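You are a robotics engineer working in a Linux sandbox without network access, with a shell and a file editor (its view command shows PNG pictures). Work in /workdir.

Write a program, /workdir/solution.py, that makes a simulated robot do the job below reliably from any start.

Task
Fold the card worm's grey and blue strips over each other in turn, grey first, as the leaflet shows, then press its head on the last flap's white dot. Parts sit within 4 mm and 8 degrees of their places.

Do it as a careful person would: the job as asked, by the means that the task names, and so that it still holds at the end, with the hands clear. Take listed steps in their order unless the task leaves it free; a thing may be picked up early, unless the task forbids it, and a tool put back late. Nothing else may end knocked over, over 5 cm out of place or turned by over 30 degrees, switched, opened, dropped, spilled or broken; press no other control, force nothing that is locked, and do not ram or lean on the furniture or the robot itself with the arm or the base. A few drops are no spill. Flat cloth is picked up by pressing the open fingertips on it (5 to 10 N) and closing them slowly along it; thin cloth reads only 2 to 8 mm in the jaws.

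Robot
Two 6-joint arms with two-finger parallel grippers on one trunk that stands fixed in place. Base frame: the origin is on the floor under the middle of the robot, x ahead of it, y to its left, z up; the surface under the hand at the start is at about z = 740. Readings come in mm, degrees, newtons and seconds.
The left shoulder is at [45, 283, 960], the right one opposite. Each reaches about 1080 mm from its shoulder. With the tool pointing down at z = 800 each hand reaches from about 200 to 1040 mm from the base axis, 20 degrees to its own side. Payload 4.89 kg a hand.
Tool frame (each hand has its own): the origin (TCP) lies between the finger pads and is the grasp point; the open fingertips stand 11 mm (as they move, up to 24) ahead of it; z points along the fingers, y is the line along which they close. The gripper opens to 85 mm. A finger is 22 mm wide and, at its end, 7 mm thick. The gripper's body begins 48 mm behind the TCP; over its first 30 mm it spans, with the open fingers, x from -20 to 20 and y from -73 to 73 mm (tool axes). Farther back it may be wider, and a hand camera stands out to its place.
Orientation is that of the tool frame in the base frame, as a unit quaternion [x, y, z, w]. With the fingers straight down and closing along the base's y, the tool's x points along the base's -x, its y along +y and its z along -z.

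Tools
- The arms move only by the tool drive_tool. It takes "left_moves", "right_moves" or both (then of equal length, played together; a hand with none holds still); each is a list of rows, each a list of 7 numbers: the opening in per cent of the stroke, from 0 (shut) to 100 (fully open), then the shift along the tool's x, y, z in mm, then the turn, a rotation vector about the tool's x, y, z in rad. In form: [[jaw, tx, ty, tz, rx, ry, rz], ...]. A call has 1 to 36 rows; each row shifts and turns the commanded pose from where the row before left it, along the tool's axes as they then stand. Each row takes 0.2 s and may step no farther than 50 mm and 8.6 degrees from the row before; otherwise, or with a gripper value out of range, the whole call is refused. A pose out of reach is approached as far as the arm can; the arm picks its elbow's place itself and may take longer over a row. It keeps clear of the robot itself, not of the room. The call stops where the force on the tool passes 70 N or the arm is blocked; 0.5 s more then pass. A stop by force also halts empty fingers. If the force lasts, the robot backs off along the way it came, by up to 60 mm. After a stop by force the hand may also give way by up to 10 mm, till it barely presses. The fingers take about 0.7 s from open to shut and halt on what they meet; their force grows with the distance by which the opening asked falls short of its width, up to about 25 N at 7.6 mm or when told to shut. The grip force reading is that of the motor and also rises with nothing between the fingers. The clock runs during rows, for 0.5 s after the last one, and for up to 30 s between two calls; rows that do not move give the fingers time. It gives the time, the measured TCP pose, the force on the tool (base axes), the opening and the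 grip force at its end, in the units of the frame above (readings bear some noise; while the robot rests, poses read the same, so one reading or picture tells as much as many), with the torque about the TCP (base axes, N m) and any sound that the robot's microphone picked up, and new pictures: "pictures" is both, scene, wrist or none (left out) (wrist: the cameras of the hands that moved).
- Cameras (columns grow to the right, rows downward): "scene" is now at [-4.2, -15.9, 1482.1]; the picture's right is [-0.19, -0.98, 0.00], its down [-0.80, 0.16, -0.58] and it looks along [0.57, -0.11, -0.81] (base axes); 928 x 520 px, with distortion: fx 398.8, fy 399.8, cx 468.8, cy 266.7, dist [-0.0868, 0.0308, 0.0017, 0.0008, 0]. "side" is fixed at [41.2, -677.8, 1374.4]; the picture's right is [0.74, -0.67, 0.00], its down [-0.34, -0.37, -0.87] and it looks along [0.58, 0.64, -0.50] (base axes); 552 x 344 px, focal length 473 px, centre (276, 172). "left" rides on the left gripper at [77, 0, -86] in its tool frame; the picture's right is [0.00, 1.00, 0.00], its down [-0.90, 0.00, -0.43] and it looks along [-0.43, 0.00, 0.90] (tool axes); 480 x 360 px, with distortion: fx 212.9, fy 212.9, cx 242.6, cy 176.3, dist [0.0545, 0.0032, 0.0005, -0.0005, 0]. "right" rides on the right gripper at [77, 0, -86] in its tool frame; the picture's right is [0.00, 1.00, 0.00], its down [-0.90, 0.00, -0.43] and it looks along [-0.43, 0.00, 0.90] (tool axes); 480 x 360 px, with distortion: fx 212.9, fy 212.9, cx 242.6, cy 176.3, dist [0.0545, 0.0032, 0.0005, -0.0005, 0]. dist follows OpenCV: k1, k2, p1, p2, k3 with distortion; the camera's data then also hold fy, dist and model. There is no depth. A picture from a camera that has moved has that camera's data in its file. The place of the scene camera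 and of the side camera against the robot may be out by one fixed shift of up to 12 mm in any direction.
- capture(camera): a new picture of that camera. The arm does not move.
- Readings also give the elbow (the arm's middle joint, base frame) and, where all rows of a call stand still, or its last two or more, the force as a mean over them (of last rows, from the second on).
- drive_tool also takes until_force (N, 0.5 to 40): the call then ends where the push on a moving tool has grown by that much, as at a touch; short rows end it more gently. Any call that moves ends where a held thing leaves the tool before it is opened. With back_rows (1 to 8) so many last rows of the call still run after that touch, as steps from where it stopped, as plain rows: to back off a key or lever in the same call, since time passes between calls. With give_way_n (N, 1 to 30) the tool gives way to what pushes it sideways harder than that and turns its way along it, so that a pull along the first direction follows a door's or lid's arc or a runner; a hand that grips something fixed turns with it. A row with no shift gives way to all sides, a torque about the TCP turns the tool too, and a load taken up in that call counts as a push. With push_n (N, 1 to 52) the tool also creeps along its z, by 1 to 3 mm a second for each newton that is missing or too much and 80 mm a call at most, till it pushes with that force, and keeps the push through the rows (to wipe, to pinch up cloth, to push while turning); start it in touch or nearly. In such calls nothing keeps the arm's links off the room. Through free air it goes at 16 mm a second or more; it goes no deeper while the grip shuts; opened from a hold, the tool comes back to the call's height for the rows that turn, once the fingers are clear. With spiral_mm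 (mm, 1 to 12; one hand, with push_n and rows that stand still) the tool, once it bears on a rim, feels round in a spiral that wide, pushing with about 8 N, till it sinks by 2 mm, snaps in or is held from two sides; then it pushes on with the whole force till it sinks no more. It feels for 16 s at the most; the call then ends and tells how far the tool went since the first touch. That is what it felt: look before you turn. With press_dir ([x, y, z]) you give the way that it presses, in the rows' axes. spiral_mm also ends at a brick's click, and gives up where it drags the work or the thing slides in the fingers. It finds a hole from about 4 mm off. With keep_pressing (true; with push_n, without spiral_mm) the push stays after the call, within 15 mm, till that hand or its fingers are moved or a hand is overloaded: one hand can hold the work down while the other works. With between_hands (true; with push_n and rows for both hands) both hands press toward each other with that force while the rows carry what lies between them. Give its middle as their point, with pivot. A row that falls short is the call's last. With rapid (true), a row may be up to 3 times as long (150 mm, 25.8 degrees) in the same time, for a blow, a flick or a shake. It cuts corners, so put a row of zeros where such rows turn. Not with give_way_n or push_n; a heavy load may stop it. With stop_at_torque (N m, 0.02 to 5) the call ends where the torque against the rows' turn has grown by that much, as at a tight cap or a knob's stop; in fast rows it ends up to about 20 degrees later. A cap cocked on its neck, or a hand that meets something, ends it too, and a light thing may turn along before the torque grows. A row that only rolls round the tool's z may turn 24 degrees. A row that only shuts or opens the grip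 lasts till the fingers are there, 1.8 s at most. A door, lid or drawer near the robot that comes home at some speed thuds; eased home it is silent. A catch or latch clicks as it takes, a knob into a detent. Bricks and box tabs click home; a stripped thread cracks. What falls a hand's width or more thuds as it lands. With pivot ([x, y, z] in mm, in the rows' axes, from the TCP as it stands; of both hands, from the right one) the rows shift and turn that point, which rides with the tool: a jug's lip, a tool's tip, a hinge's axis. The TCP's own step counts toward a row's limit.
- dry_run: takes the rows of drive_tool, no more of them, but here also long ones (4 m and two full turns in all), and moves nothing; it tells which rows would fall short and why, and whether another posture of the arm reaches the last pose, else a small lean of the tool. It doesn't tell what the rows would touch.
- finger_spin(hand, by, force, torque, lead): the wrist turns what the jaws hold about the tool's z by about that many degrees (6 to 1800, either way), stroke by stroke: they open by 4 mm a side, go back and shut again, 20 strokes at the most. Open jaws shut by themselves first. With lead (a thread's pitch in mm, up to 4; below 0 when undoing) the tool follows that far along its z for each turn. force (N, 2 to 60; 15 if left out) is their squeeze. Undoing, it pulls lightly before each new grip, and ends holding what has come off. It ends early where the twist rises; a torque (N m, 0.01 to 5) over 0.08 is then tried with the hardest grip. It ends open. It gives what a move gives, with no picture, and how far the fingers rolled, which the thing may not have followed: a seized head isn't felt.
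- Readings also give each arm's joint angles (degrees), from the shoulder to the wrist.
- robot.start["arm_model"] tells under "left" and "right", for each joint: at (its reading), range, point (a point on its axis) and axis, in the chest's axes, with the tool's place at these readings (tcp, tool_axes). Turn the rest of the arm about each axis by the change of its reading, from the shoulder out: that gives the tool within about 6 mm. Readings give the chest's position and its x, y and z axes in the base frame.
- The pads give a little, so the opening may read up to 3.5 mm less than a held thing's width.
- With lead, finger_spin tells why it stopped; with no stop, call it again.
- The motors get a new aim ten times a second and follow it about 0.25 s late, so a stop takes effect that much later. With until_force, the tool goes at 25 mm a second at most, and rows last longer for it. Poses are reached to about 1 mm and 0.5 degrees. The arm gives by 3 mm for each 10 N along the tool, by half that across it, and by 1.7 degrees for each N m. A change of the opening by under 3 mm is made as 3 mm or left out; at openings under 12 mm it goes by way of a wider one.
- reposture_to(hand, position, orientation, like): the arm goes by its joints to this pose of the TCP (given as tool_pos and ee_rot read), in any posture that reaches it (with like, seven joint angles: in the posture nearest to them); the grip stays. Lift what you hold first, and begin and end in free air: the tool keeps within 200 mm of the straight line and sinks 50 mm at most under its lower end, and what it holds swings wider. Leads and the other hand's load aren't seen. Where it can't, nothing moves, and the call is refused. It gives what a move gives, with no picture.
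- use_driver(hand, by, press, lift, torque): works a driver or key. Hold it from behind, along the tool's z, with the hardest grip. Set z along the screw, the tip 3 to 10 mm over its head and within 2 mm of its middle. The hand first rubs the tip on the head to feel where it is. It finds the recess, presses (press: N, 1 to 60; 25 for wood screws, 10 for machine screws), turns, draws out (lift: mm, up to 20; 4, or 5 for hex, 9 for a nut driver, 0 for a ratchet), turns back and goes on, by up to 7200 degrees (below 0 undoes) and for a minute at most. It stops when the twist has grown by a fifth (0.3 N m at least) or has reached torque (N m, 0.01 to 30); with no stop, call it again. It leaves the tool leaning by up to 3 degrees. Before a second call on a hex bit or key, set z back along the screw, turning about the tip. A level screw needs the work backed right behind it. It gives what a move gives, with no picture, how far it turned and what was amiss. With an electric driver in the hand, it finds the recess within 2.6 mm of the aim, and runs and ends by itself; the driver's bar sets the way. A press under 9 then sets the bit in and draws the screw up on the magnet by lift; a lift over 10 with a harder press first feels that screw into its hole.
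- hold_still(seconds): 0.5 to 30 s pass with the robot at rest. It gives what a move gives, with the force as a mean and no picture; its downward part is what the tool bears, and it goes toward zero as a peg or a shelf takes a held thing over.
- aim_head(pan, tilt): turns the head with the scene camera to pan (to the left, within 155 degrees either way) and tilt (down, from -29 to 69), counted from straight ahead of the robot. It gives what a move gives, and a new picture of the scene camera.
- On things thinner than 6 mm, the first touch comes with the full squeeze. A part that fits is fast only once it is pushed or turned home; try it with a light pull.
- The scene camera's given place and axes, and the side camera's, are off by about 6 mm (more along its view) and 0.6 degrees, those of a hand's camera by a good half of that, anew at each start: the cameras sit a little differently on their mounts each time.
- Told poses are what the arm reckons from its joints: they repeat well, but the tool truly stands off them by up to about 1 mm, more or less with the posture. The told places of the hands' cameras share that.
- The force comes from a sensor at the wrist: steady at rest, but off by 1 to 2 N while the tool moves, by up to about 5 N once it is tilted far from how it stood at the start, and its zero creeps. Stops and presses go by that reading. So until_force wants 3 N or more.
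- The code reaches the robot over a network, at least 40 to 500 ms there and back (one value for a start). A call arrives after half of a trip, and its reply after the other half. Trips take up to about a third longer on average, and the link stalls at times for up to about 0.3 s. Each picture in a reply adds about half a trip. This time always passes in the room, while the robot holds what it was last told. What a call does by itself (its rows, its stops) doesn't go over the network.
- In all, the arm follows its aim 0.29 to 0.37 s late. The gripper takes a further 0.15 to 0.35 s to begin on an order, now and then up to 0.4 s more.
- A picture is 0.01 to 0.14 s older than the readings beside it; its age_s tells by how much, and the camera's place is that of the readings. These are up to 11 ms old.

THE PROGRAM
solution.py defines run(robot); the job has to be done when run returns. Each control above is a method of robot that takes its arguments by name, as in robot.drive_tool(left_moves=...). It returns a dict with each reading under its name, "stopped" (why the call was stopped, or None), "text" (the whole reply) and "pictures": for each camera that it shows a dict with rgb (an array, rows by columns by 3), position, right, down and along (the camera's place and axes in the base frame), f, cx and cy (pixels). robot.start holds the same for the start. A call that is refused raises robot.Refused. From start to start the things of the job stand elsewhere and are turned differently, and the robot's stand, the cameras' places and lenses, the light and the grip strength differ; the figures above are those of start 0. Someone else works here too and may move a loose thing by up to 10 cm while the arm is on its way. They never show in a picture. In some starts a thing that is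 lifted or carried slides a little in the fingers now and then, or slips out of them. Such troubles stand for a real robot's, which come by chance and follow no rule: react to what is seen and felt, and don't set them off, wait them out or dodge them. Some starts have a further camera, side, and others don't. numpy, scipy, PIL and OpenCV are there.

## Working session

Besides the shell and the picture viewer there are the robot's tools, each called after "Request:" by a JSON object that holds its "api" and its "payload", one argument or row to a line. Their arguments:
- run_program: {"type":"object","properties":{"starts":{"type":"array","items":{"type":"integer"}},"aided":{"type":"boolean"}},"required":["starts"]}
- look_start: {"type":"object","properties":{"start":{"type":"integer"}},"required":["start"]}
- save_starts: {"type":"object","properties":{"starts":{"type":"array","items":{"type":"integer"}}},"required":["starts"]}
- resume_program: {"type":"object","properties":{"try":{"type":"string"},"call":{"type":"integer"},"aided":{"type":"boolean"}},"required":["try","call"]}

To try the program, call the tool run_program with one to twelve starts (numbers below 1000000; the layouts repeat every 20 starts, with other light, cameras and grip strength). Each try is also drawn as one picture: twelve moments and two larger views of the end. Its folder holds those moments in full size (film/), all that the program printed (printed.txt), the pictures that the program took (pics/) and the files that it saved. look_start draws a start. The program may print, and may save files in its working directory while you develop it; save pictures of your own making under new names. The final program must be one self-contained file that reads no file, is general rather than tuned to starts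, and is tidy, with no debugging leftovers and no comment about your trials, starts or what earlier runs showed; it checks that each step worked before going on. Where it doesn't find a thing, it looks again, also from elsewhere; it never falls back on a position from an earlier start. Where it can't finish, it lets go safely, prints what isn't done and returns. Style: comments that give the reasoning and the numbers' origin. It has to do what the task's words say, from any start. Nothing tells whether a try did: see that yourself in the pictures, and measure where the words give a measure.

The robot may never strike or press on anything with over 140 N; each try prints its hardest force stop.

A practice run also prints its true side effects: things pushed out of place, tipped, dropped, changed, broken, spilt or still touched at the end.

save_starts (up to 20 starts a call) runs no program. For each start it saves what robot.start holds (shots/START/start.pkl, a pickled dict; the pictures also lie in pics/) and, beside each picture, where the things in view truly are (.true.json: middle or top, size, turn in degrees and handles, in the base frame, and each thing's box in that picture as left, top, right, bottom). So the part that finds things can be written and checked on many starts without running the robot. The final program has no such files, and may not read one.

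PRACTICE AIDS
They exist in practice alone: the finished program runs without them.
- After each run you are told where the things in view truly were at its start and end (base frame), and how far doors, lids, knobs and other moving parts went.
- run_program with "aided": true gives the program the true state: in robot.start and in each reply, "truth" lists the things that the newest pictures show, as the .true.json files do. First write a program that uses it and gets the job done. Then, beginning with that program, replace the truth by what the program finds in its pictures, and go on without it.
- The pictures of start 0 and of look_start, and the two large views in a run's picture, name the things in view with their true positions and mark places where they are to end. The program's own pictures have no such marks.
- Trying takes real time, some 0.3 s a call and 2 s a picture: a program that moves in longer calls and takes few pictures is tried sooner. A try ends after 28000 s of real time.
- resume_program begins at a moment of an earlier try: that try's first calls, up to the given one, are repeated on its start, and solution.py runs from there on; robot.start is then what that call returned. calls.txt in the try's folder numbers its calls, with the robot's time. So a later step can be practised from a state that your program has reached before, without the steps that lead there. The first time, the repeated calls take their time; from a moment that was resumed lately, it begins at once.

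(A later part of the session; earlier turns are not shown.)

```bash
        if low:
            folder.go(*[behind_strip(degrees) for degrees in np.arange(98, start - 1, -8)[::-1]], step=8)
            pinner.ease(8 * UP)
            pin_leaf()
            start = 98
        folder.go(*[behind_strip(degrees) for degrees in np.arange(146, start, -8)[::-1]], step=8)
        self.press_crease(folder, force)
        folder.go(shut_tip(flap(30, 45, top + 35), axes))
        pinner.ease(15 * UP - 8 * flap.axes[1])

    def raise_strip(self, folder):
        """Bend the flat strip up with the lower finger of the open hand.

        Only one finger fits under it. Held near 70 degrees for some seconds, the card comes back
        to about 30, which lets the shut fingers in.
        """
        flap, top = self.flap(), hinge_height(self.done)
        axes = folder.slanted(flap.heading + 90)
        # The fingertip passes just above the board, or above the leaf's tail for the short last strip.
        along, up, entry = 68, (8, 8, 9.3, 10, 10, 10, 19)[self.done], axes
        if self.done == 2:
            # Here the long grey strip hangs low over the tail: go in past the tail, flatter, and
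            # turned by 20 degrees to keep the wrist off the leaflet.
            along, entry = 88, folder.slanted(flap.heading + 110, 33)

        folder.go(shut_tip(flap(along, 45, up + 90), entry))
        folder.grip(100)
        folder.go(lower_tip(flap(along, 30, up + 30), entry), lower_tip(flap(along, 30, up), entry), step=25)
        folder.go(lower_tip(flap(along, 10, up), entry), step=10)
        folder.go(lower_tip(flap(along, 10, up + 20), entry), lower_tip(flap(60, 10, top + 18), axes),
                  lower_tip(flap(50, 10, top + 26), axes), step=6)
        self.robot.hold_still(seconds=5)
        folder.go(*[lower_tip(flap(point), axes) for point in
                    ((75, 10, top + 5), (75, 38, top + 5), (55, 38, top + 45))], step=15)
        folder.grip(0)

    def press_crease(self, folder, force):
        """Press with the fingertips' 22 mm edge laid across the crease.

        Only force within 3 mm of the crease sets it. So the edge starts tilted onto the crease
        and rocks level, which also lays the flap flat.
        """
        flap, top = self.flap(), hinge_height(self.done)
        axes = folder.slanted(flap.heading + 90)
        edge_to_tip = 5 * UP - 4.9 * flap.axes[1]  # 7 mm of finger, at the hand's slope

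        def rocked(edge, degrees):
            tilt = Rotation.from_rotvec(math.radians(degrees) * flap.axes[1]).as_matrix()
            return shut_tip(edge + tilt @ edge_to_tip, tilt @ axes)

        folder.go(rocked(flap(HINGE + 0.5, 14, top + 8), 3), step=8)
        if not folder.creep(folder.aim[0] - 14 * UP, 4, 1.25):
            raise Trouble("the crease is not under the finger")
        edge = folder.aim[0] - rocked(0, 3)[0]
        tilts = np.r_[[3] * 7, np.arange(3, -1.1, -0.5), -1]  # seven rows for the force to build up
        folder.press(force, [rocked(edge, degrees) for degrees in tilts])
        folder.ease(25 * UP)

    # The head

    def dot(self):
        """The head's place: on the stack's middle, facing the way the blue strip first lay (leaflet)."""
        return Place(self.worm(0, 0, STACK_TOP), self.worm.heading + 90)

    def set_head(self, _):
        arm = self.right
        self.survey()
        views = self.measure_worm()
        # A head on the board is at least 67 off the stack's middle; one on top shows about 30 off.
        head = self.measure_head(views if apart(self.dome, self.worm.origin) < 50 else None)
        on_stack = abs(head.origin[2] - self.dot().origin[2]) < 5
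        # The task allows 4 mm and 8 degrees; the rest is left for the error of this look.
        if self.glued and on_stack and head.near(self.dot(), 2.8, 5.5):
            return True

        self.glued = False
        held = self.take_head(head, wrap(self.dot().heading - head.heading))
        # The jaws centre the head between them; along the pads the look from above is the truer one.
        seat = arm.place().local(head.origin) * (1, 0, 1)
        heading = wrist_heading(self.dot().heading - held.heading)
        goal = Place(self.dot().origin, heading)(-seat)
        if on_stack:
            arm.press(18, [arm.aim] * 15)  # a hard press and a quick lift part the glue, if it had taken
        arm.ease(UP * (goal[2] + 28 - arm.aim[0][2]))  # the last flap's free edge springs up by 20
        arm.follow(arm.swing(goal + 28 * UP, heading, step=20))

        views = self.eyes.look("right", "scene")
        worm = self.eyes.find_worm(views, self.board, self.height, learn=False)
        carried = self.head_in_jaws(views[0])
        if not (worm and worm.near(self.worm, 3, 5) and carried and carried.near(held, 10, 30)):
            self.worm = worm or self.worm
            spots = self.free_spots()
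            self.put_head_down(spots[gap(spots, arm.aim[0]).argmin()])
            raise Trouble("the worm has moved, or the head hangs askew")
        arm.go(goal + 12 * UP, step=8)
        arm.creep(goal + 0.5 * UP, 3, 0.7)
        # A head that slid in the jaws is only set down here, to be measured and gripped anew.
        if carried.near(held, 2, 3.5):
            self.glued = any(self.glue(force) for force in (4.5, 4, 5, 4.5, 4, 6, 3.5, 8))
        arm.let_go()
        arm.ease(70 * UP)
        return False

    def glue(self, force):
        """Press the held head on the dot for 3 s and tell whether it sticks.

        The glue takes from about 3 N on. A bond made under much more than 5 N tears again as the
        card springs back, and the arm meters so small a force only roughly, hence the test:
        with the load off, the head is nudged aside, and a glued worm comes along.
        """
        arm, nudge = self.right, 8 * self.worm.axes[0]
        arm.press(force, [arm.aim] * 15)
        self.robot.hold_still(seconds=1)
        pressed = arm.pose()[0]
        arm.ease(4 * UP)
        lifted = arm.aim[0]
        arm.go(lifted + nudge, step=3)
        worm = self.eyes.find_worm(self.eyes.look("right"), self.board, self.height, learn=False)
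        arm.go(lifted, np.array([*lifted[:2], pressed[2] + 0.7]), step=2)
        return bool(worm) and apart(worm.origin, self.worm.origin + nudge) < 4


def run(robot):
    job = Job(robot)
    try:
        job.insist(job.calibrate, 4)
        job.insist(job.arrange, 12)
        while job.done < FOLDS:
            job.insist(job.fold, 7)
            job.done += 1
        job.insist(job.set_head, 10)
        print("Done: seven folds, and the head is glued on the dot.")
    except GiveUp as reason:
        print("Not done: %d of the %d folds, and gluing the head on its dot (%s)."
              % (FOLDS - job.done, FOLDS, reason))
    try:
        job.park()
    except (Trouble, robot.Refused) as trouble:
        print("The hands are off the work but not parked:", trouble)
E
cat > dbg.py <<'E'


# ---------------- debug wrapper
import pickle, sys
_LOG = []; _TRACE = open('trace.txt', 'w')
class _Spy:
    def __init__(s, robot):
        s._r = robot; s.start = robot.start; s.Refused = robot.Refused; s.truth = {}; s.t = 0; s.n = 0; s.stops = ''; s.take(robot.start)
    def take(s, r):
        s.t = r.get('t', s.t)
        for t in r.get('truth') or []:
            o = s.truth.get(t['name'])
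            if o and t['name'] in ('concertina leaflet', 'concertina project board') and (apart(o['centre'], t['centre']) > 2.5): print('   !moved', t['name'], o['centre'], t['centre'])
            s.truth[t['name']] = t
        return r
    def __getattr__(s, name):
        def call(**k):
            s.n += 1; r = s.take(getattr(s._r, name)(**k))
            if name == 'capture' and SAVE: _LOG.append((s.n, k['camera'], r['pictures'][k['camera']], dict(s.truth), _JOB[0].done if _JOB else None, _JOB[0].eyes.mounts.copy()))
            fr = []; f = sys._getframe(1)
            while f and len(fr) < 4:
                if f.f_code.co_name not in ('drive', 'follow', '<listcomp>', 'w', '<genexpr>'): fr.append(f.f_code.co_name)
                f = f.f_back
            st = r.get('stopped'); st = 'touch' if st and 'as much as was asked' in st else st
            if name != 'capture': print(s.n, s.t, '<'.join(fr[:3]), ','.join(a[0] if 'moves' in a else '%s=%s' % (a, k[a]) for a in k if a != 'press_dir'), st or '', '| L', r.get('left_tool_pos'), r.get('left_ft_force'), r.get('left_grip_width'), '| R', r.get('right_tool_pos'), r.get('right_ft_force'), r.get('right_grip_width'), file=_TRACE, flush=True)
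            for l in r['text'].split('\n'):
                if 'stops so far' in l and l != s.stops: s.stops = l; note('!', l)
                if 'sound' in l or 'heard' in l or 'short' in l: note('!', l[:170])
            return r
        return call
_SPY = []; _JOB = []
_FL = ['first grey', 'first blue', 'second grey', 'second blue', 'third grey', 'third blue', 'last grey']
def _true(kind):
    t = _SPY[0].truth.get('card worm' if kind == 'worm' else 'worm head')
    if not t: return None
    if kind == 'worm': return Place(np.array(t['centre']) + 14.7 * toward(t['yaw'] + 180), t['yaw'] + 180), t
    return Place(t['centre'], t['yaw'] - 90), t
def _flaps(): return ' '.join('%.0f' % abs(_SPY[0].truth.get('card worm %s flap' % n, {}).get('now', 999)) for n in _FL)
def note(*words):
    out = []
    for w in words:
        if isinstance(w, Place):
            T = words[0] != 'jaws' and _true('worm' if words[0] == 'worm' else 'head')
            out.append('(%.1f %.1f %.1f %.1f)' % (*w.origin, wrap(w.heading)) + (' err %.1f %.1f %.1f' % (*(w.origin - T[0].origin)[:2], wrap(w.heading - T[0].heading)) if T else ''))
        else: out.append(str(w).replace(', ', ',').replace("'", ''))
    if words[0] == 'angle': out.append('| ' + _flaps())
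    print('   #', *out, file=_TRACE, flush=True)
    if words[0] not in QUIET or (words[0] in ('worm', 'angle') and (words[1] is None or words[0] == 'angle' and words[1] < FOLDED)): print('%d %.0fs' % (_SPY[0].n, _SPY[0].t), *out)
def _watch(owner, name, tag, show=lambda r, a: [r]):
    f = owner[name] if isinstance(owner, dict) else getattr(owner, name)
    def w(*a, **k):
        r = f(*a, **k); note(tag, *show(r, a)); return r
    owner.__setitem__(name, w) if isinstance(owner, dict) else setattr(owner, name, w)
_watch(Eyes, 'find_worm', 'worm'); _watch(globals(), 'strip_angle', 'angle'); _watch(globals(), 'locate_head', 'head')
_watch(Job, 'head_in_jaws', 'jaws', lambda r, a: [r, a[0].right.width()]); _watch(Job, 'glue', 'glue', lambda r, a: [a[1], r])
_watch(Job, 'calibrate', 'board', lambda r, a: [round(a[0].height, 1)]); _watch(Job, 'withdraw', 'TROUBLE', lambda r, a: [str(sys.exc_info()[1])[:130]])
_init = Job.__init__
def _spy_init(self, robot): _init(self, robot); _JOB[:] = [self]
Job.__init__ = _spy_init
_run = run
def _verdict():
    spy = _SPY[0]
    if not spy.truth: return
    spy.capture(camera='scene'); W, H = _true('worm'), _true('head')
    if W and H: print('END', _flaps(), 'head', np.round(W[0].local(H[0].origin)[:2], 1), 'z', H[1]['foot_top_z'], 'yaw', wrap(H[0].heading - W[0].heading - 90), 'tilt', H[1]['tilt'])
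def run(robot):
    _SPY.append(_Spy(robot))
    try: (MAIN or _run)(_SPY[0]); _verdict()
    finally:
        if SAVE: pickle.dump(_LOG, open('log.pkl', 'wb'))
SAVE = True; QUIET = ('worm', 'angle', 'board'); MAIN = None
E
./mk.sh; python -m pyflakes worm.py 2>/dev/null; python -c "
import worm, numpy as np
print(len(worm.footprint(0)), len(worm.footprint(7)), worm.strip_length(7), worm.strip_length(8))"; awk 'length>120' worm.py | wc -l
```

```text
1278 711 25.5 20.0
0
```

```bash
cd /workdir && wc -l worm.py dbg.py && cat mk.sh && sed -n 1,420p worm.py
```

```text
 1112 worm.py
   71 dbg.py
 1183 total
#!/bin/bash
cat worm.py dbg.py "$@" > solution.py
"""Fold the card worm's grey and blue strips over each other and glue its head on.

1. Find the board, the worm and its head, and feel the height of the board.
2. Set the head aside and shift the worm to where both hands reach all its four sides.
3. Make the seven folds, grey first. One hand pins the loose worm; the other raises the
   strip, lays it over the stack and presses the crease. The cameras check each fold.
4. Press the head on the dot, test that the glue holds, and check where the head sits.

Lengths are in mm, angles in degrees and forces in N. A heading is a direction in the
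level plane, counted from the base's x toward its y.
"""
import math

import cv2
import numpy as np
from scipy.optimize import least_squares
from scipy.spatial import cKDTree
from scipy.spatial.transform import Rotation

UP = np.array([0.0, 0.0, 1.0])

# The robot and its table.
BOARD_TOP = 749.0         # table at about 740 plus a 9 mm board; a touch gives the true height
PLATFORM_FRONT = 160.0    # nearer than this x, the robot's own platform stands above the board
SHUT_TIP = 24.0           # shut fingertips stand this far ahead of the TCP (robot's description)
STROKE = 85.0             # full opening of the jaws (robot's description)
WRIST_RANGE = (80, 350)   # headings of the upright right hand that keep its last joint off its stops
PARK = {"left": (380.0, 400.0, 1000.0), "right": (380.0, -400.0, 1000.0)}  # out of the head's view
CAMERAS = ("scene", "left", "right")

# The worm, by the sizes of its parts. Its frame has the origin on the board under the middle
# of the stack, x along the unfolded grey strip and y along the unfolded blue one.
LEAF_ALONG = [-82.5, -70, -60, -50, -40, -30, -20, -10, 0, 10, 20, 30, 35, 40, 45, 48, 51, 53, 54.2]
LEAF_HALF_WIDTH = [0, 10.6, 18.8, 25.7, 31.8, 37, 41.1, 44, 45.5, 45.4, 43.3, 38.7, 35.1, 30.6,
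                   24.5, 19.1, 13.1, 8.2, 0]
LEAF_THICK = 12.0
LEAF_RIM = (2.3, 11.5)    # height of the visible outline where the wall faces the camera, and elsewhere
LEAF_GRIP = (-42.0, 0.0, 19.0)  # TCP across the leaf's tail, where it fits the jaws, tips off the board
HINGE = 22.5              # the creases lie 45 apart, so each one is this far from the stack's middle
STRIP_END = (222.5, 183.0)  # reach of the unfolded grey and blue strip
STRIP_HALF_WIDTH = 20.0
FOLDS = 7                 # four grey and three blue, in turn (leaflet)
FOLDED = 150              # a set crease rests above 160 degrees; an unset one springs back to about 115
STACK_TOP = 38.0          # the dot on the finished, flattened stack

# The head is a dome of 42 across with a flat foot. Its frame is on the foot, x toward the face.
HEAD_TIPS = np.array([[-3.1, 11.1, 44.4], [-3.1, -11.1, 44.4]])  # the red ends of the feelers
HEAD_EYES = np.array([[14.6, 7.1, 25.3], [14.6, -7.1, 25.3]])
HEAD_MIDDLE = 13.0        # height of the middle of the yellow outline
HEAD_GRIP = 26.0          # TCP height that puts the pads on the straight wall, 3 mm over the foot

# Each fold needs a slanted hand on either side of its strip. With the strips at 45 degrees to
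# the robot, no hand has to lean straight at the robot or at the leaflet behind the board.
WORK_HEADING = 135.0
WORK_GAP = 175.0          # room that a slanted hand needs between the stack and the leaflet

# Hues as (log red/green, log blue/green) less those of the pink board, which takes out the
# light's brightness and colour cast; and how far from each hue a pixel may lie.
PINK, GREEN, BLUE, GREY, YELLOW, RED, OTHER, UNSEEN = range(8)
BOARD_HUE = np.array([0.42, -0.02])
HUES = np.array([(0, 0), (-1.06, -0.57), (-1.28, 0.37), (-0.32, 0), (-0.16, -1.1), (1.0, 0)])
HUE_SPREAD = np.array([0.25, 0.6, 0.55, 0.3, 0.4, 0.6])


class Trouble(Exception):
    """A step did not go as planned; it can be tried again after a new look."""


class GiveUp(Exception):
    """A step failed too often."""


# ---------------------------------------------------------------------------- geometry

def unit(vector):
    return np.asarray(vector, float) / np.linalg.norm(vector)


def toward(heading):
    return np.array([math.cos(math.radians(heading)), math.sin(math.radians(heading)), 0.0])


def heading_of(vector):
    return math.degrees(math.atan2(vector[1], vector[0]))


def wrap(degrees):
    return (degrees + 180) % 360 - 180


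def apart(a, b):
    """Level distance between two points."""
    return math.hypot(a[0] - b[0], a[1] - b[1])


def gap(points, others):
    """Level distance from each of the points to the nearest of the others."""
    return cKDTree(np.reshape(others, (-1, 3))[:, :2]).query(np.asarray(points)[..., :2])[0]


def level_grid(low, high, height, step):
    x, y = np.meshgrid(np.arange(low[0], high[0], step), np.arange(low[1], high[1], step), indexing="ij")
    return np.stack([x, y, np.full_like(x, height, dtype=float)], axis=-1)


class Place:
    """A level frame. Calling it turns its own coordinates into the base's."""

    def __init__(self, origin, heading):
        self.origin, self.heading = np.array(origin, float), heading
        self.axes = np.array([toward(heading), toward(heading + 90), UP])

    def __call__(self, *local):
        return self.origin + np.asarray(local[0] if len(local) == 1 else local, float) @ self.axes

    def local(self, points):
        return (points - self.origin) @ self.axes.T

    def seen_from(self, frame):
        return Place(frame.local(self.origin), self.heading - frame.heading)

    def turned(self, degrees):
        return Place(self.origin, self.heading + degrees)

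    def near(self, other, mm, degrees):
        return apart(self.origin, other.origin) < mm and abs(wrap(self.heading - other.heading)) < degrees


def leaf_outline():
    """Evenly spaced points round the leaf, less its sharp tail, and their outward normals."""
    along = np.r_[LEAF_ALONG, LEAF_ALONG[-2::-1]]
    across = np.r_[np.negative(LEAF_HALF_WIDTH), LEAF_HALF_WIDTH[-2::-1]]
    length = np.r_[0, np.cumsum(np.hypot(np.diff(along), np.diff(across)))]
    steps = np.linspace(4, length[-1] - 4, 121)
    corners = np.c_[np.interp(steps, length, along), np.interp(steps, length, across), 0 * steps]
    normals = np.cross(np.diff(corners, axis=0), UP)
    return (corners[1:] + corners[:-1]) / 2, normals / np.linalg.norm(normals, axis=1)[:, None]


LEAF, LEAF_NORMALS = leaf_outline()


def hinge_height(fold):
    """Height of the crease for a fold (counted from 0): each flap adds 2 mm to the stack."""
    return 25.5 + 2 * fold


def strip_length(fold):
    """Length of the card that this fold turns over."""
    return STRIP_END[fold % 2] - HINGE - 2 * HINGE * (fold // 2)


def footprint(done):
    """Points, about 5 mm apart, that fill the worm's outline after so many folds.

    A folded strip points the opposite way, so the strip for fold n has the heading 90 n.
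    """
    parts = [LEAF[::2] * (1, part, 1) for part in np.linspace(0, 1, 9)]
    for fold in (done, done + 1):
        strip = level_grid((0, -STRIP_HALF_WIDTH), (HINGE + strip_length(fold) + 2, STRIP_HALF_WIDTH + 1), 0, 5)
        parts.append(Place((0, 0, 0), 90 * fold)(strip.reshape(-1, 3)))
    return np.vstack(parts)


# ------------------------------------------------------------------------------ vision

class View:
    """One picture, sorted by colour, with its camera.

    mounts holds for each camera the error of its told pose: a turn and a shift in its own axes.
    """

    def __init__(self, camera, picture, mounts):
        self.index, self.mounts = CAMERAS.index(camera), mounts
        self.on_hand = camera != "scene"
        self.rgb = picture["rgb"].astype(np.float32)
        self.position = np.array(picture["position"], float)
        self.axes = np.array([picture["right"], picture["down"], picture["along"]], float)
        self.lens = np.array([[picture["f"], 0, picture["cx"]],
                              [0, picture.get("fy", picture["f"]), picture["cy"]], [0, 0, 1.0]])
        self.dist = np.array(picture.get("dist", np.zeros(5)), float)
        self.found_blobs = {}

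        smooth = cv2.GaussianBlur(self.rgb, (0, 0), 0.7)
        logs = np.log(smooth + 4)
        hue = logs[..., [0, 2]] - logs[..., [1]]
        board = (np.abs(hue - BOARD_HUE) < (0.16, 0.13)).all(axis=2) & (smooth[..., 0] > 80)
        board_seen = board.sum() > 500
        self.pink = np.median(hue[board], axis=0) if board_seen else BOARD_HUE
        brightness = np.median(smooth[board][:, 1]) if board_seen else 125.0
        off = np.stack([np.linalg.norm(hue - self.pink - each, axis=2) for each in HUES])
        self.colours = off.argmin(axis=0).astype(np.uint8)
        # The black fingers have the hue of the grey strip; only their darkness tells them apart.
        dark = (smooth[..., 1] < 0.3 * brightness) & np.isin(self.colours, (PINK, GREY))
        self.colours[dark | (off.min(axis=0) > HUE_SPREAD[self.colours])] = OTHER

    def camera(self, mounts=None):
        """The corrected position and axes of the camera."""
        mount = (self.mounts if mounts is None else mounts)[self.index]
        return (self.position + mount[3:] @ self.axes,
                Rotation.from_rotvec(np.radians(mount[:3])).as_matrix().T @ self.axes)

    def project(self, points, mounts=None):
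        """Pixels of points, by OpenCV's lens model."""
        eye, axes = self.camera(mounts)
        local = (points - eye) @ axes.T
        depth = np.maximum(local[..., 2], 1.0)
        x, y = local[..., 0] / depth, local[..., 1] / depth
        k1, k2, p1, p2 = self.dist[:4]
        r2 = x * x + y * y
        grow = 1 + k1 * r2 + k2 * r2 * r2
        bent = np.stack([x * grow + 2 * p1 * x * y + p2 * (r2 + 2 * x * x),
                         y * grow + p1 * (r2 + 2 * y * y) + 2 * p2 * x * y], axis=-1)
        return np.clip(bent * np.diag(self.lens)[:2] + self.lens[:2, 2], -5000, 5000)

    def cast(self, pixel, height):
        """The point at this height that a pixel shows."""
        eye, axes = self.camera()
        flat = cv2.undistortPoints(np.reshape(pixel, (1, 1, 2)).astype(float), self.lens, self.dist)[0, 0]
        ray = np.r_[flat, 1] @ axes
        return eye + ray * (height - eye[2]) / min(ray[2], -1e-3)

    def scale(self, point):
        """Pixels per mm at a point."""
        eye, axes = self.camera()
        return self.lens[0, 0] / max((point - eye) @ axes[2], 1.0)

    def sample(self, pixels):
        column, row = np.moveaxis(np.rint(pixels).astype(int), -1, 0)
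        rows, columns = self.colours.shape
        inside = (column >= 0) & (column < columns) & (row >= 0) & (row < rows)
        return np.where(inside, self.colours[row % rows, column % columns], UNSEEN)

    def colour_at(self, points):
        return self.sample(self.project(points))

    def blobs(self, colour):
        """The pixels of each patch of a colour, largest first, without specks of grain."""
        if colour not in self.found_blobs:
            _, labels = cv2.connectedComponents((self.colours == colour).astype(np.uint8))
            sizes = np.bincount(labels.ravel())
            self.found_blobs[colour] = [np.argwhere(labels == label)[:, ::-1] for label in np.argsort(-sizes)
                                        if label > 0 and sizes[label] >= 12]
        return self.found_blobs[colour]

    def leaf_edges(self, pixels, normals, reach):
        """Where green turns to pink along each normal, to a fraction of a pixel, and whether it does.

        The edge is the steepest rise of the colour's part that is not green. Unlike brightness,
        that does not change in the leaf's own shade.
        """
        steps = np.arange(-reach - 4, reach + 4.1, 0.5)
        lines = (pixels[:, None] + steps[:, None] * normals[:, None]).astype(np.float32)
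        rgb = cv2.remap(self.rgb, lines[..., 0], lines[..., 1], cv2.INTER_LINEAR)
        colours = self.sample(lines)
        green = unit(np.exp(np.insert(self.pink + HUES[GREEN], 1, 0)))
        foreign = np.linalg.norm(np.cross(rgb, green), axis=2)
        rise = foreign[:, 10:-6] + foreign[:, 9:-7] - foreign[:, 7:-9] - foreign[:, 6:-10]
        # Green 3 to 4 pixels inside and pink as far outside: neither a strip nor a finger is in front.
        crossing = ((colours[:, :-16] == GREEN) & (colours[:, 2:-14] == GREEN)
                    & (colours[:, 14:-2] == PINK) & (colours[:, 16:] == PINK))
        best = np.where(crossing, rise, 0)[:, 1:-1].argmax(axis=1) + 1
        each = np.arange(len(pixels))
        before, peak, after = (rise[each, best + shift] for shift in (-1, 0, 1))
        found = crossing[each, best] & (peak > 10) & (peak >= before) & (peak >= after)
        offset = steps[8 + best] + 0.25 * (before - after) / np.minimum(before - 2 * peak + after, -1e-3)
        return pixels + offset[:, None] * normals, found


class Board:
    """The free part of the pink board. The leaflet stands along its far edge."""

    def __init__(self, place, half_size):
        self.place, self.half_size = place, np.array(half_size)

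    def margin(self, points):
        return (self.half_size - np.abs(self.place.local(points)[..., :2])).min(axis=-1)

    def to_leaflet(self, points):
        return self.half_size[0] - self.place.local(points)[..., 0]

    def grid(self, height, step, border=0):
        middle = self.place.origin[:2]
        return level_grid(middle - self.half_size - border, middle + self.half_size + border, height, step)

    def may_hold(self, points):
        """Leaves out the leaflet's drawings, but not a part that was pushed 10 cm off the board."""
        return (self.margin(points) > -120) & (self.to_leaflet(points) > 0)


def find_board(view, height):
    """The largest pink rectangle on the table, if it has the board's size of about 330 by 440."""
    grid = level_grid((PLATFORM_FRONT, -550), (950, 550), height, 2.0)
    pink = cv2.morphologyEx((view.colour_at(grid) == PINK).astype(np.uint8), cv2.MORPH_OPEN, np.ones((9, 9)))
    joined = cv2.morphologyEx(pink, cv2.MORPH_CLOSE, np.ones((31, 31)))  # bridges a strip lying across
    count, labels, stats, _ = cv2.connectedComponentsWithStats(joined)
    if count < 2:
        return None
    points = grid[(labels == 1 + stats[1:, cv2.CC_STAT_AREA].argmax()) & (pink > 0)]
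    middle, size, heading = cv2.minAreaRect(points[:, :2].astype(np.float32))
    quarters = round(heading / 90)
    size = size[::-1] if quarters % 2 else size
    if not (280 < size[0] < 380 and 400 < size[1] < 480):
        return None
    return Board(Place((*middle, height), heading - 90 * quarters), np.divide(size, 2))


def find_leaf(view, board, height):
    """The worm's rough place: where the leaf's shape covers most green, no pink, and has no green round it."""
    step, half = 3.0, 32
    grid = board.grid(height + 0.7 * LEAF_THICK, step, 100)
    colours = view.colour_at(grid)
    green = ((colours == GREEN) & board.may_hold(grid)).astype(np.float32)
    pink = (colours == PINK).astype(np.float32)
    best, place = 1200 / step ** 2, None  # at least a seventh of the leaf's 8500 square mm must show
    for heading in range(0, 360, 5):
        shapes = np.zeros((2, 2 * half + 1, 2 * half + 1), np.uint8)
        for shape, grow in zip(shapes, (0, 10)):
            outline = Place((0, 0, 0), heading)(LEAF + grow * LEAF_NORMALS)[:, 1::-1] / step + half
            cv2.fillPoly(shape, [np.rint(16 * outline).astype(np.int32)], 1, shift=4)
        inside, ring = shapes[0].astype(np.float32), (shapes[1] - shapes[0]).astype(np.float32)
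        score = cv2.filter2D(green, -1, inside - ring) - cv2.filter2D(pink, -1, inside)
        at = np.unravel_index(score.argmax(), score.shape)
        if score[at] > best:
            best, place = score[at], Place((*grid[at][:2], height), heading)
    return place


class Rim:
    """The leaf's outline as traced in one view, and the worm's place that fits it."""

    ENOUGH = 20  # of the outline's 120 points

    def __init__(self, view, worm):
        self.view, self.worm = view, worm
        for reach in (8, 4, 3):  # the search narrows from the rough place's error to the edge's blur
            self.trace(reach)
            if len(self.points) < self.ENOUGH:
                return
            fit = least_squares(lambda x: self.misfit(self.shifted(x)), np.zeros(3), loss="soft_l1")
            self.worm = self.shifted(fit.x)

    def shifted(self, x):
        return Place(self.worm.origin + (x[0], x[1], 0), self.worm.heading + x[2])

    def trace(self, reach):
        view, worm = self.view, self.worm
        outward = LEAF_NORMALS @ worm.axes
        wall_hidden = np.sum(outward * (view.camera()[0] - worm(LEAF)), axis=1) < 0
        points = LEAF + np.outer(np.take(LEAF_RIM, wall_hidden), UP)
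        pixels = view.project(worm(points))
        normals = (view.project(worm(points) + np.cross(UP, outward)) - pixels) @ [[0, 1], [-1, 0]]
        normals /= np.linalg.norm(normals, axis=1)[:, None] + 1e-9
        edges, found = view.leaf_edges(pixels, normals, max(2, round(reach * view.scale(worm.origin))))
        self.points, self.edges, self.normals = points[found], edges[found], normals[found]

    def misfit(self, worm, mounts=None, shift=0):
        """Pixels between the traced edge and the outline of a worm at this place."""
        return np.sum((self.view.project(worm(self.points) + shift, mounts) - self.edges) * self.normals, axis=1)


class Eyes:
    """The cameras. Each look at the leaf also teaches how they truly sit on their mounts."""

    def __init__(self, robot):
        self.robot, self.head_aim = robot, None
        self.mounts = np.zeros((3, 6))
        # How far the mounts may be off, by the robot's description: 0.6 degrees and about 6 mm
        # for the scene camera, more along its view, and a good half of that for a hand's.
        spread = [[0.6, 0.6, 0.6, 5, 5, 9]] + 2 * [[0.35, 0.35, 0.35, 2.5, 2.5, 4.5]]
        self.weights = np.diag(1 / np.ravel(spread))

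    def aim_head(self, pan, tilt):
        if (pan, tilt) != self.head_aim:
            self.robot.aim_head(pan=pan, tilt=tilt)
            self.head_aim = (pan, tilt)

    def look(self, *cameras):
        self.robot.hold_still(seconds=0.5)  # the arm lags by 0.37 s and a picture by 0.14 s at most
        return [View(camera, self.robot.capture(camera=camera)["pictures"][camera], self.mounts)
                for camera in cameras]

    def find_worm(self, views, board, height, learn=True, hand_views=1):
        """The worm's place that fits all views, of which so many must be from a hand; or None."""
        roughs = [(view, find_leaf(view, board, height)) for view in views]
        rims = [Rim(view, rough) for view, rough in roughs if rough]
        rims = [rim for rim in rims if len(rim.points) >= Rim.ENOUGH]
        if not rims:
            return None
        first = max(rims, key=lambda rim: (rim.view.on_hand, len(rim.points)))
        rims = [rim for rim in rims if rim.worm.near(first.worm, 45, 10)]  # beyond any mount's error
        if sum(rim.view.on_hand for rim in rims) < hand_views:
            return None

        def misfits(x):
            # Unknown are the worm's place, the change of the mounts, and for each view the arm's
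            # own error (under 1 mm) and a bias of its edges. Each is divided by its usual size.
            worm, change, own = first.shifted(x), x[3:21], x[21:].reshape(-1, 4)
            mounts = self.mounts + change.reshape(3, 6)
            edges = [(rim.misfit(worm, mounts, each[:3]) + each[3]) / 0.7 for rim, each in zip(rims, own)]
            return np.concatenate([self.weights @ change, (own / (0.6, 0.6, 0.6, 0.3)).ravel(), *edges])

        fit = least_squares(misfits, np.zeros(21 + 4 * len(rims)))
        priors, edges = np.split(fit.fun, [18 + 4 * len(rims)])
        if np.sum(priors ** 2) > 60 or np.mean(edges ** 2) > 4:
            return None  # the views disagree: the worm moved between them, or this is not its leaf
        if learn:
            self.mounts += fit.x[3:21].reshape(3, 6)
            covariance = np.linalg.inv(fit.jac.T @ fit.jac)[3:21, 3:21]
            self.weights = np.linalg.cholesky(np.linalg.inv(covariance)).T
        return first.shifted(fit.x)


def strip_angle(views, worm, fold):
    """How far this fold's strip is turned: the angle at which the views show its colour; or None."""
    flap = worm.turned(90 * fold)
    colour = (GREY, BLUE)[fold % 2]
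    # Points well inside the card's edges, and short of its far end, which sags.
    reach, across = (x.ravel() for x in np.meshgrid(np.linspace(12, min(strip_length(fold) - 5, 110), 16),
                                                    np.linspace(-16, 16, 7)))
```

```bash
cd /workdir && cat dbg.py
```

```text
# ---------------- debug wrapper
import pickle, sys
_LOG = []; _TRACE = open('trace.txt', 'w')
class _Spy:
    def __init__(s, robot):
        s._r = robot; s.start = robot.start; s.Refused = robot.Refused; s.truth = {}; s.t = 0; s.n = 0; s.stops = ''; s.take(robot.start)
    def take(s, r):
        s.t = r.get('t', s.t)
        for t in r.get('truth') or []:
            o = s.truth.get(t['name'])
            if o and t['name'] in ('concertina leaflet', 'concertina project board') and (apart(o['centre'], t['centre']) > 2.5): print('   !moved', t['name'], o['centre'], t['centre'])
            s.truth[t['name']] = t
        return r
    def __getattr__(s, name):
        def call(**k):
            s.n += 1; r = s.take(getattr(s._r, name)(**k))
            if name == 'capture' and SAVE: _LOG.append((s.n, k['camera'], r['pictures'][k['camera']], dict(s.truth), _JOB[0].done if _JOB else None, _JOB[0].eyes.mounts.copy()))
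            fr = []; f = sys._getframe(1)
            while f and len(fr) < 4:
                if f.f_code.co_name not in ('drive', 'follow', '<listcomp>', 'w', '<genexpr>'): fr.append(f.f_code.co_name)
                f = f.f_back
            st = r.get('stopped'); st = 'touch' if st and 'as much as was asked' in st else st
            if name != 'capture': print(s.n, s.t, '<'.join(fr[:3]), ','.join(a[0] if 'moves' in a else '%s=%s' % (a, k[a]) for a in k if a != 'press_dir'), st or '', '| L', r.get('left_tool_pos'), r.get('left_ft_force'), r.get('left_grip_width'), '| R', r.get('right_tool_pos'), r.get('right_ft_force'), r.get('right_grip_width'), file=_TRACE, flush=True)
            for l in r['text'].split('\n'):
                if 'stops so far' in l and l != s.stops: s.stops = l; note('!', l)
                if 'sound' in l or 'heard' in l or 'short' in l: note('!', l[:170])
            return r
        return call
_SPY = []; _JOB = []
_FL = ['first grey', 'first blue', 'second grey', 'second blue', 'third grey', 'third blue', 'last grey']
def _true(kind):
    t = _SPY[0].truth.get('card worm' if kind == 'worm' else 'worm head')
    if not t: return None
    if kind == 'worm': return Place(np.array(t['centre']) + 14.7 * toward(t['yaw'] + 180), t['yaw'] + 180), t
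    return Place(t['centre'], t['yaw'] - 90), t
def _flaps(): return ' '.join('%.0f' % abs(_SPY[0].truth.get('card worm %s flap' % n, {}).get('now', 999)) for n in _FL)
def note(*words):
    out = []
    for w in words:
        if isinstance(w, Place):
            T = words[0] != 'jaws' and _true('worm' if words[0] == 'worm' else 'head')
            out.append('(%.1f %.1f %.1f %.1f)' % (*w.origin, wrap(w.heading)) + (' err %.1f %.1f %.1f' % (*(w.origin - T[0].origin)[:2], wrap(w.heading - T[0].heading)) if T else ''))
        else: out.append(str(w).replace(', ', ',').replace("'", ''))
    if words[0] == 'angle': out.append('| ' + _flaps())
    print('   #', *out, file=_TRACE, flush=True)
    if words[0] not in QUIET or (words[0] in ('worm', 'angle') and (words[1] is None or words[0] == 'angle' and words[1] < FOLDED)): print('%d %.0fs' % (_SPY[0].n, _SPY[0].t), *out)
def _watch(owner, name, tag, show=lambda r, a: [r]):
    f = owner[name] if isinstance(owner, dict) else getattr(owner, name)
    def w(*a, **k):
        r = f(*a, **k); note(tag, *show(r, a)); return r
    owner.__setitem__(name, w) if isinstance(owner, dict) else setattr(owner, name, w)
_watch(Eyes, 'find_worm', 'worm'); _watch(globals(), 'strip_angle', 'angle'); _watch(globals(), 'locate_head', 'head')
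_watch(Job, 'head_in_jaws', 'jaws', lambda r, a: [r, a[0].right.width()]); _watch(Job, 'glue', 'glue', lambda r, a: [a[1], r])
_watch(Job, 'calibrate', 'board', lambda r, a: [round(a[0].height, 1)]); _watch(Job, 'withdraw', 'TROUBLE', lambda r, a: [str(sys.exc_info()[1])[:130]])
_init = Job.__init__
def _spy_init(self, robot): _init(self, robot); _JOB[:] = [self]
Job.__init__ = _spy_init
_run = run
def _verdict():
    spy = _SPY[0]
    if not spy.truth: return
    spy.capture(camera='scene'); W, H = _true('worm'), _true('head')
    if W and H: print('END', _flaps(), 'head', np.round(W[0].local(H[0].origin)[:2], 1), 'z', H[1]['foot_top_z'], 'yaw', wrap(H[0].heading - W[0].heading - 90), 'tilt', H[1]['tilt'])
def run(robot):
    _SPY.append(_Spy(robot))
    try: (MAIN or _run)(_SPY[0]); _verdict()
    finally:
        if SAVE: pickle.dump(_LOG, open('log.pkl', 'wb'))
SAVE = True; QUIET = ('worm', 'angle', 'board'); MAIN = None
```

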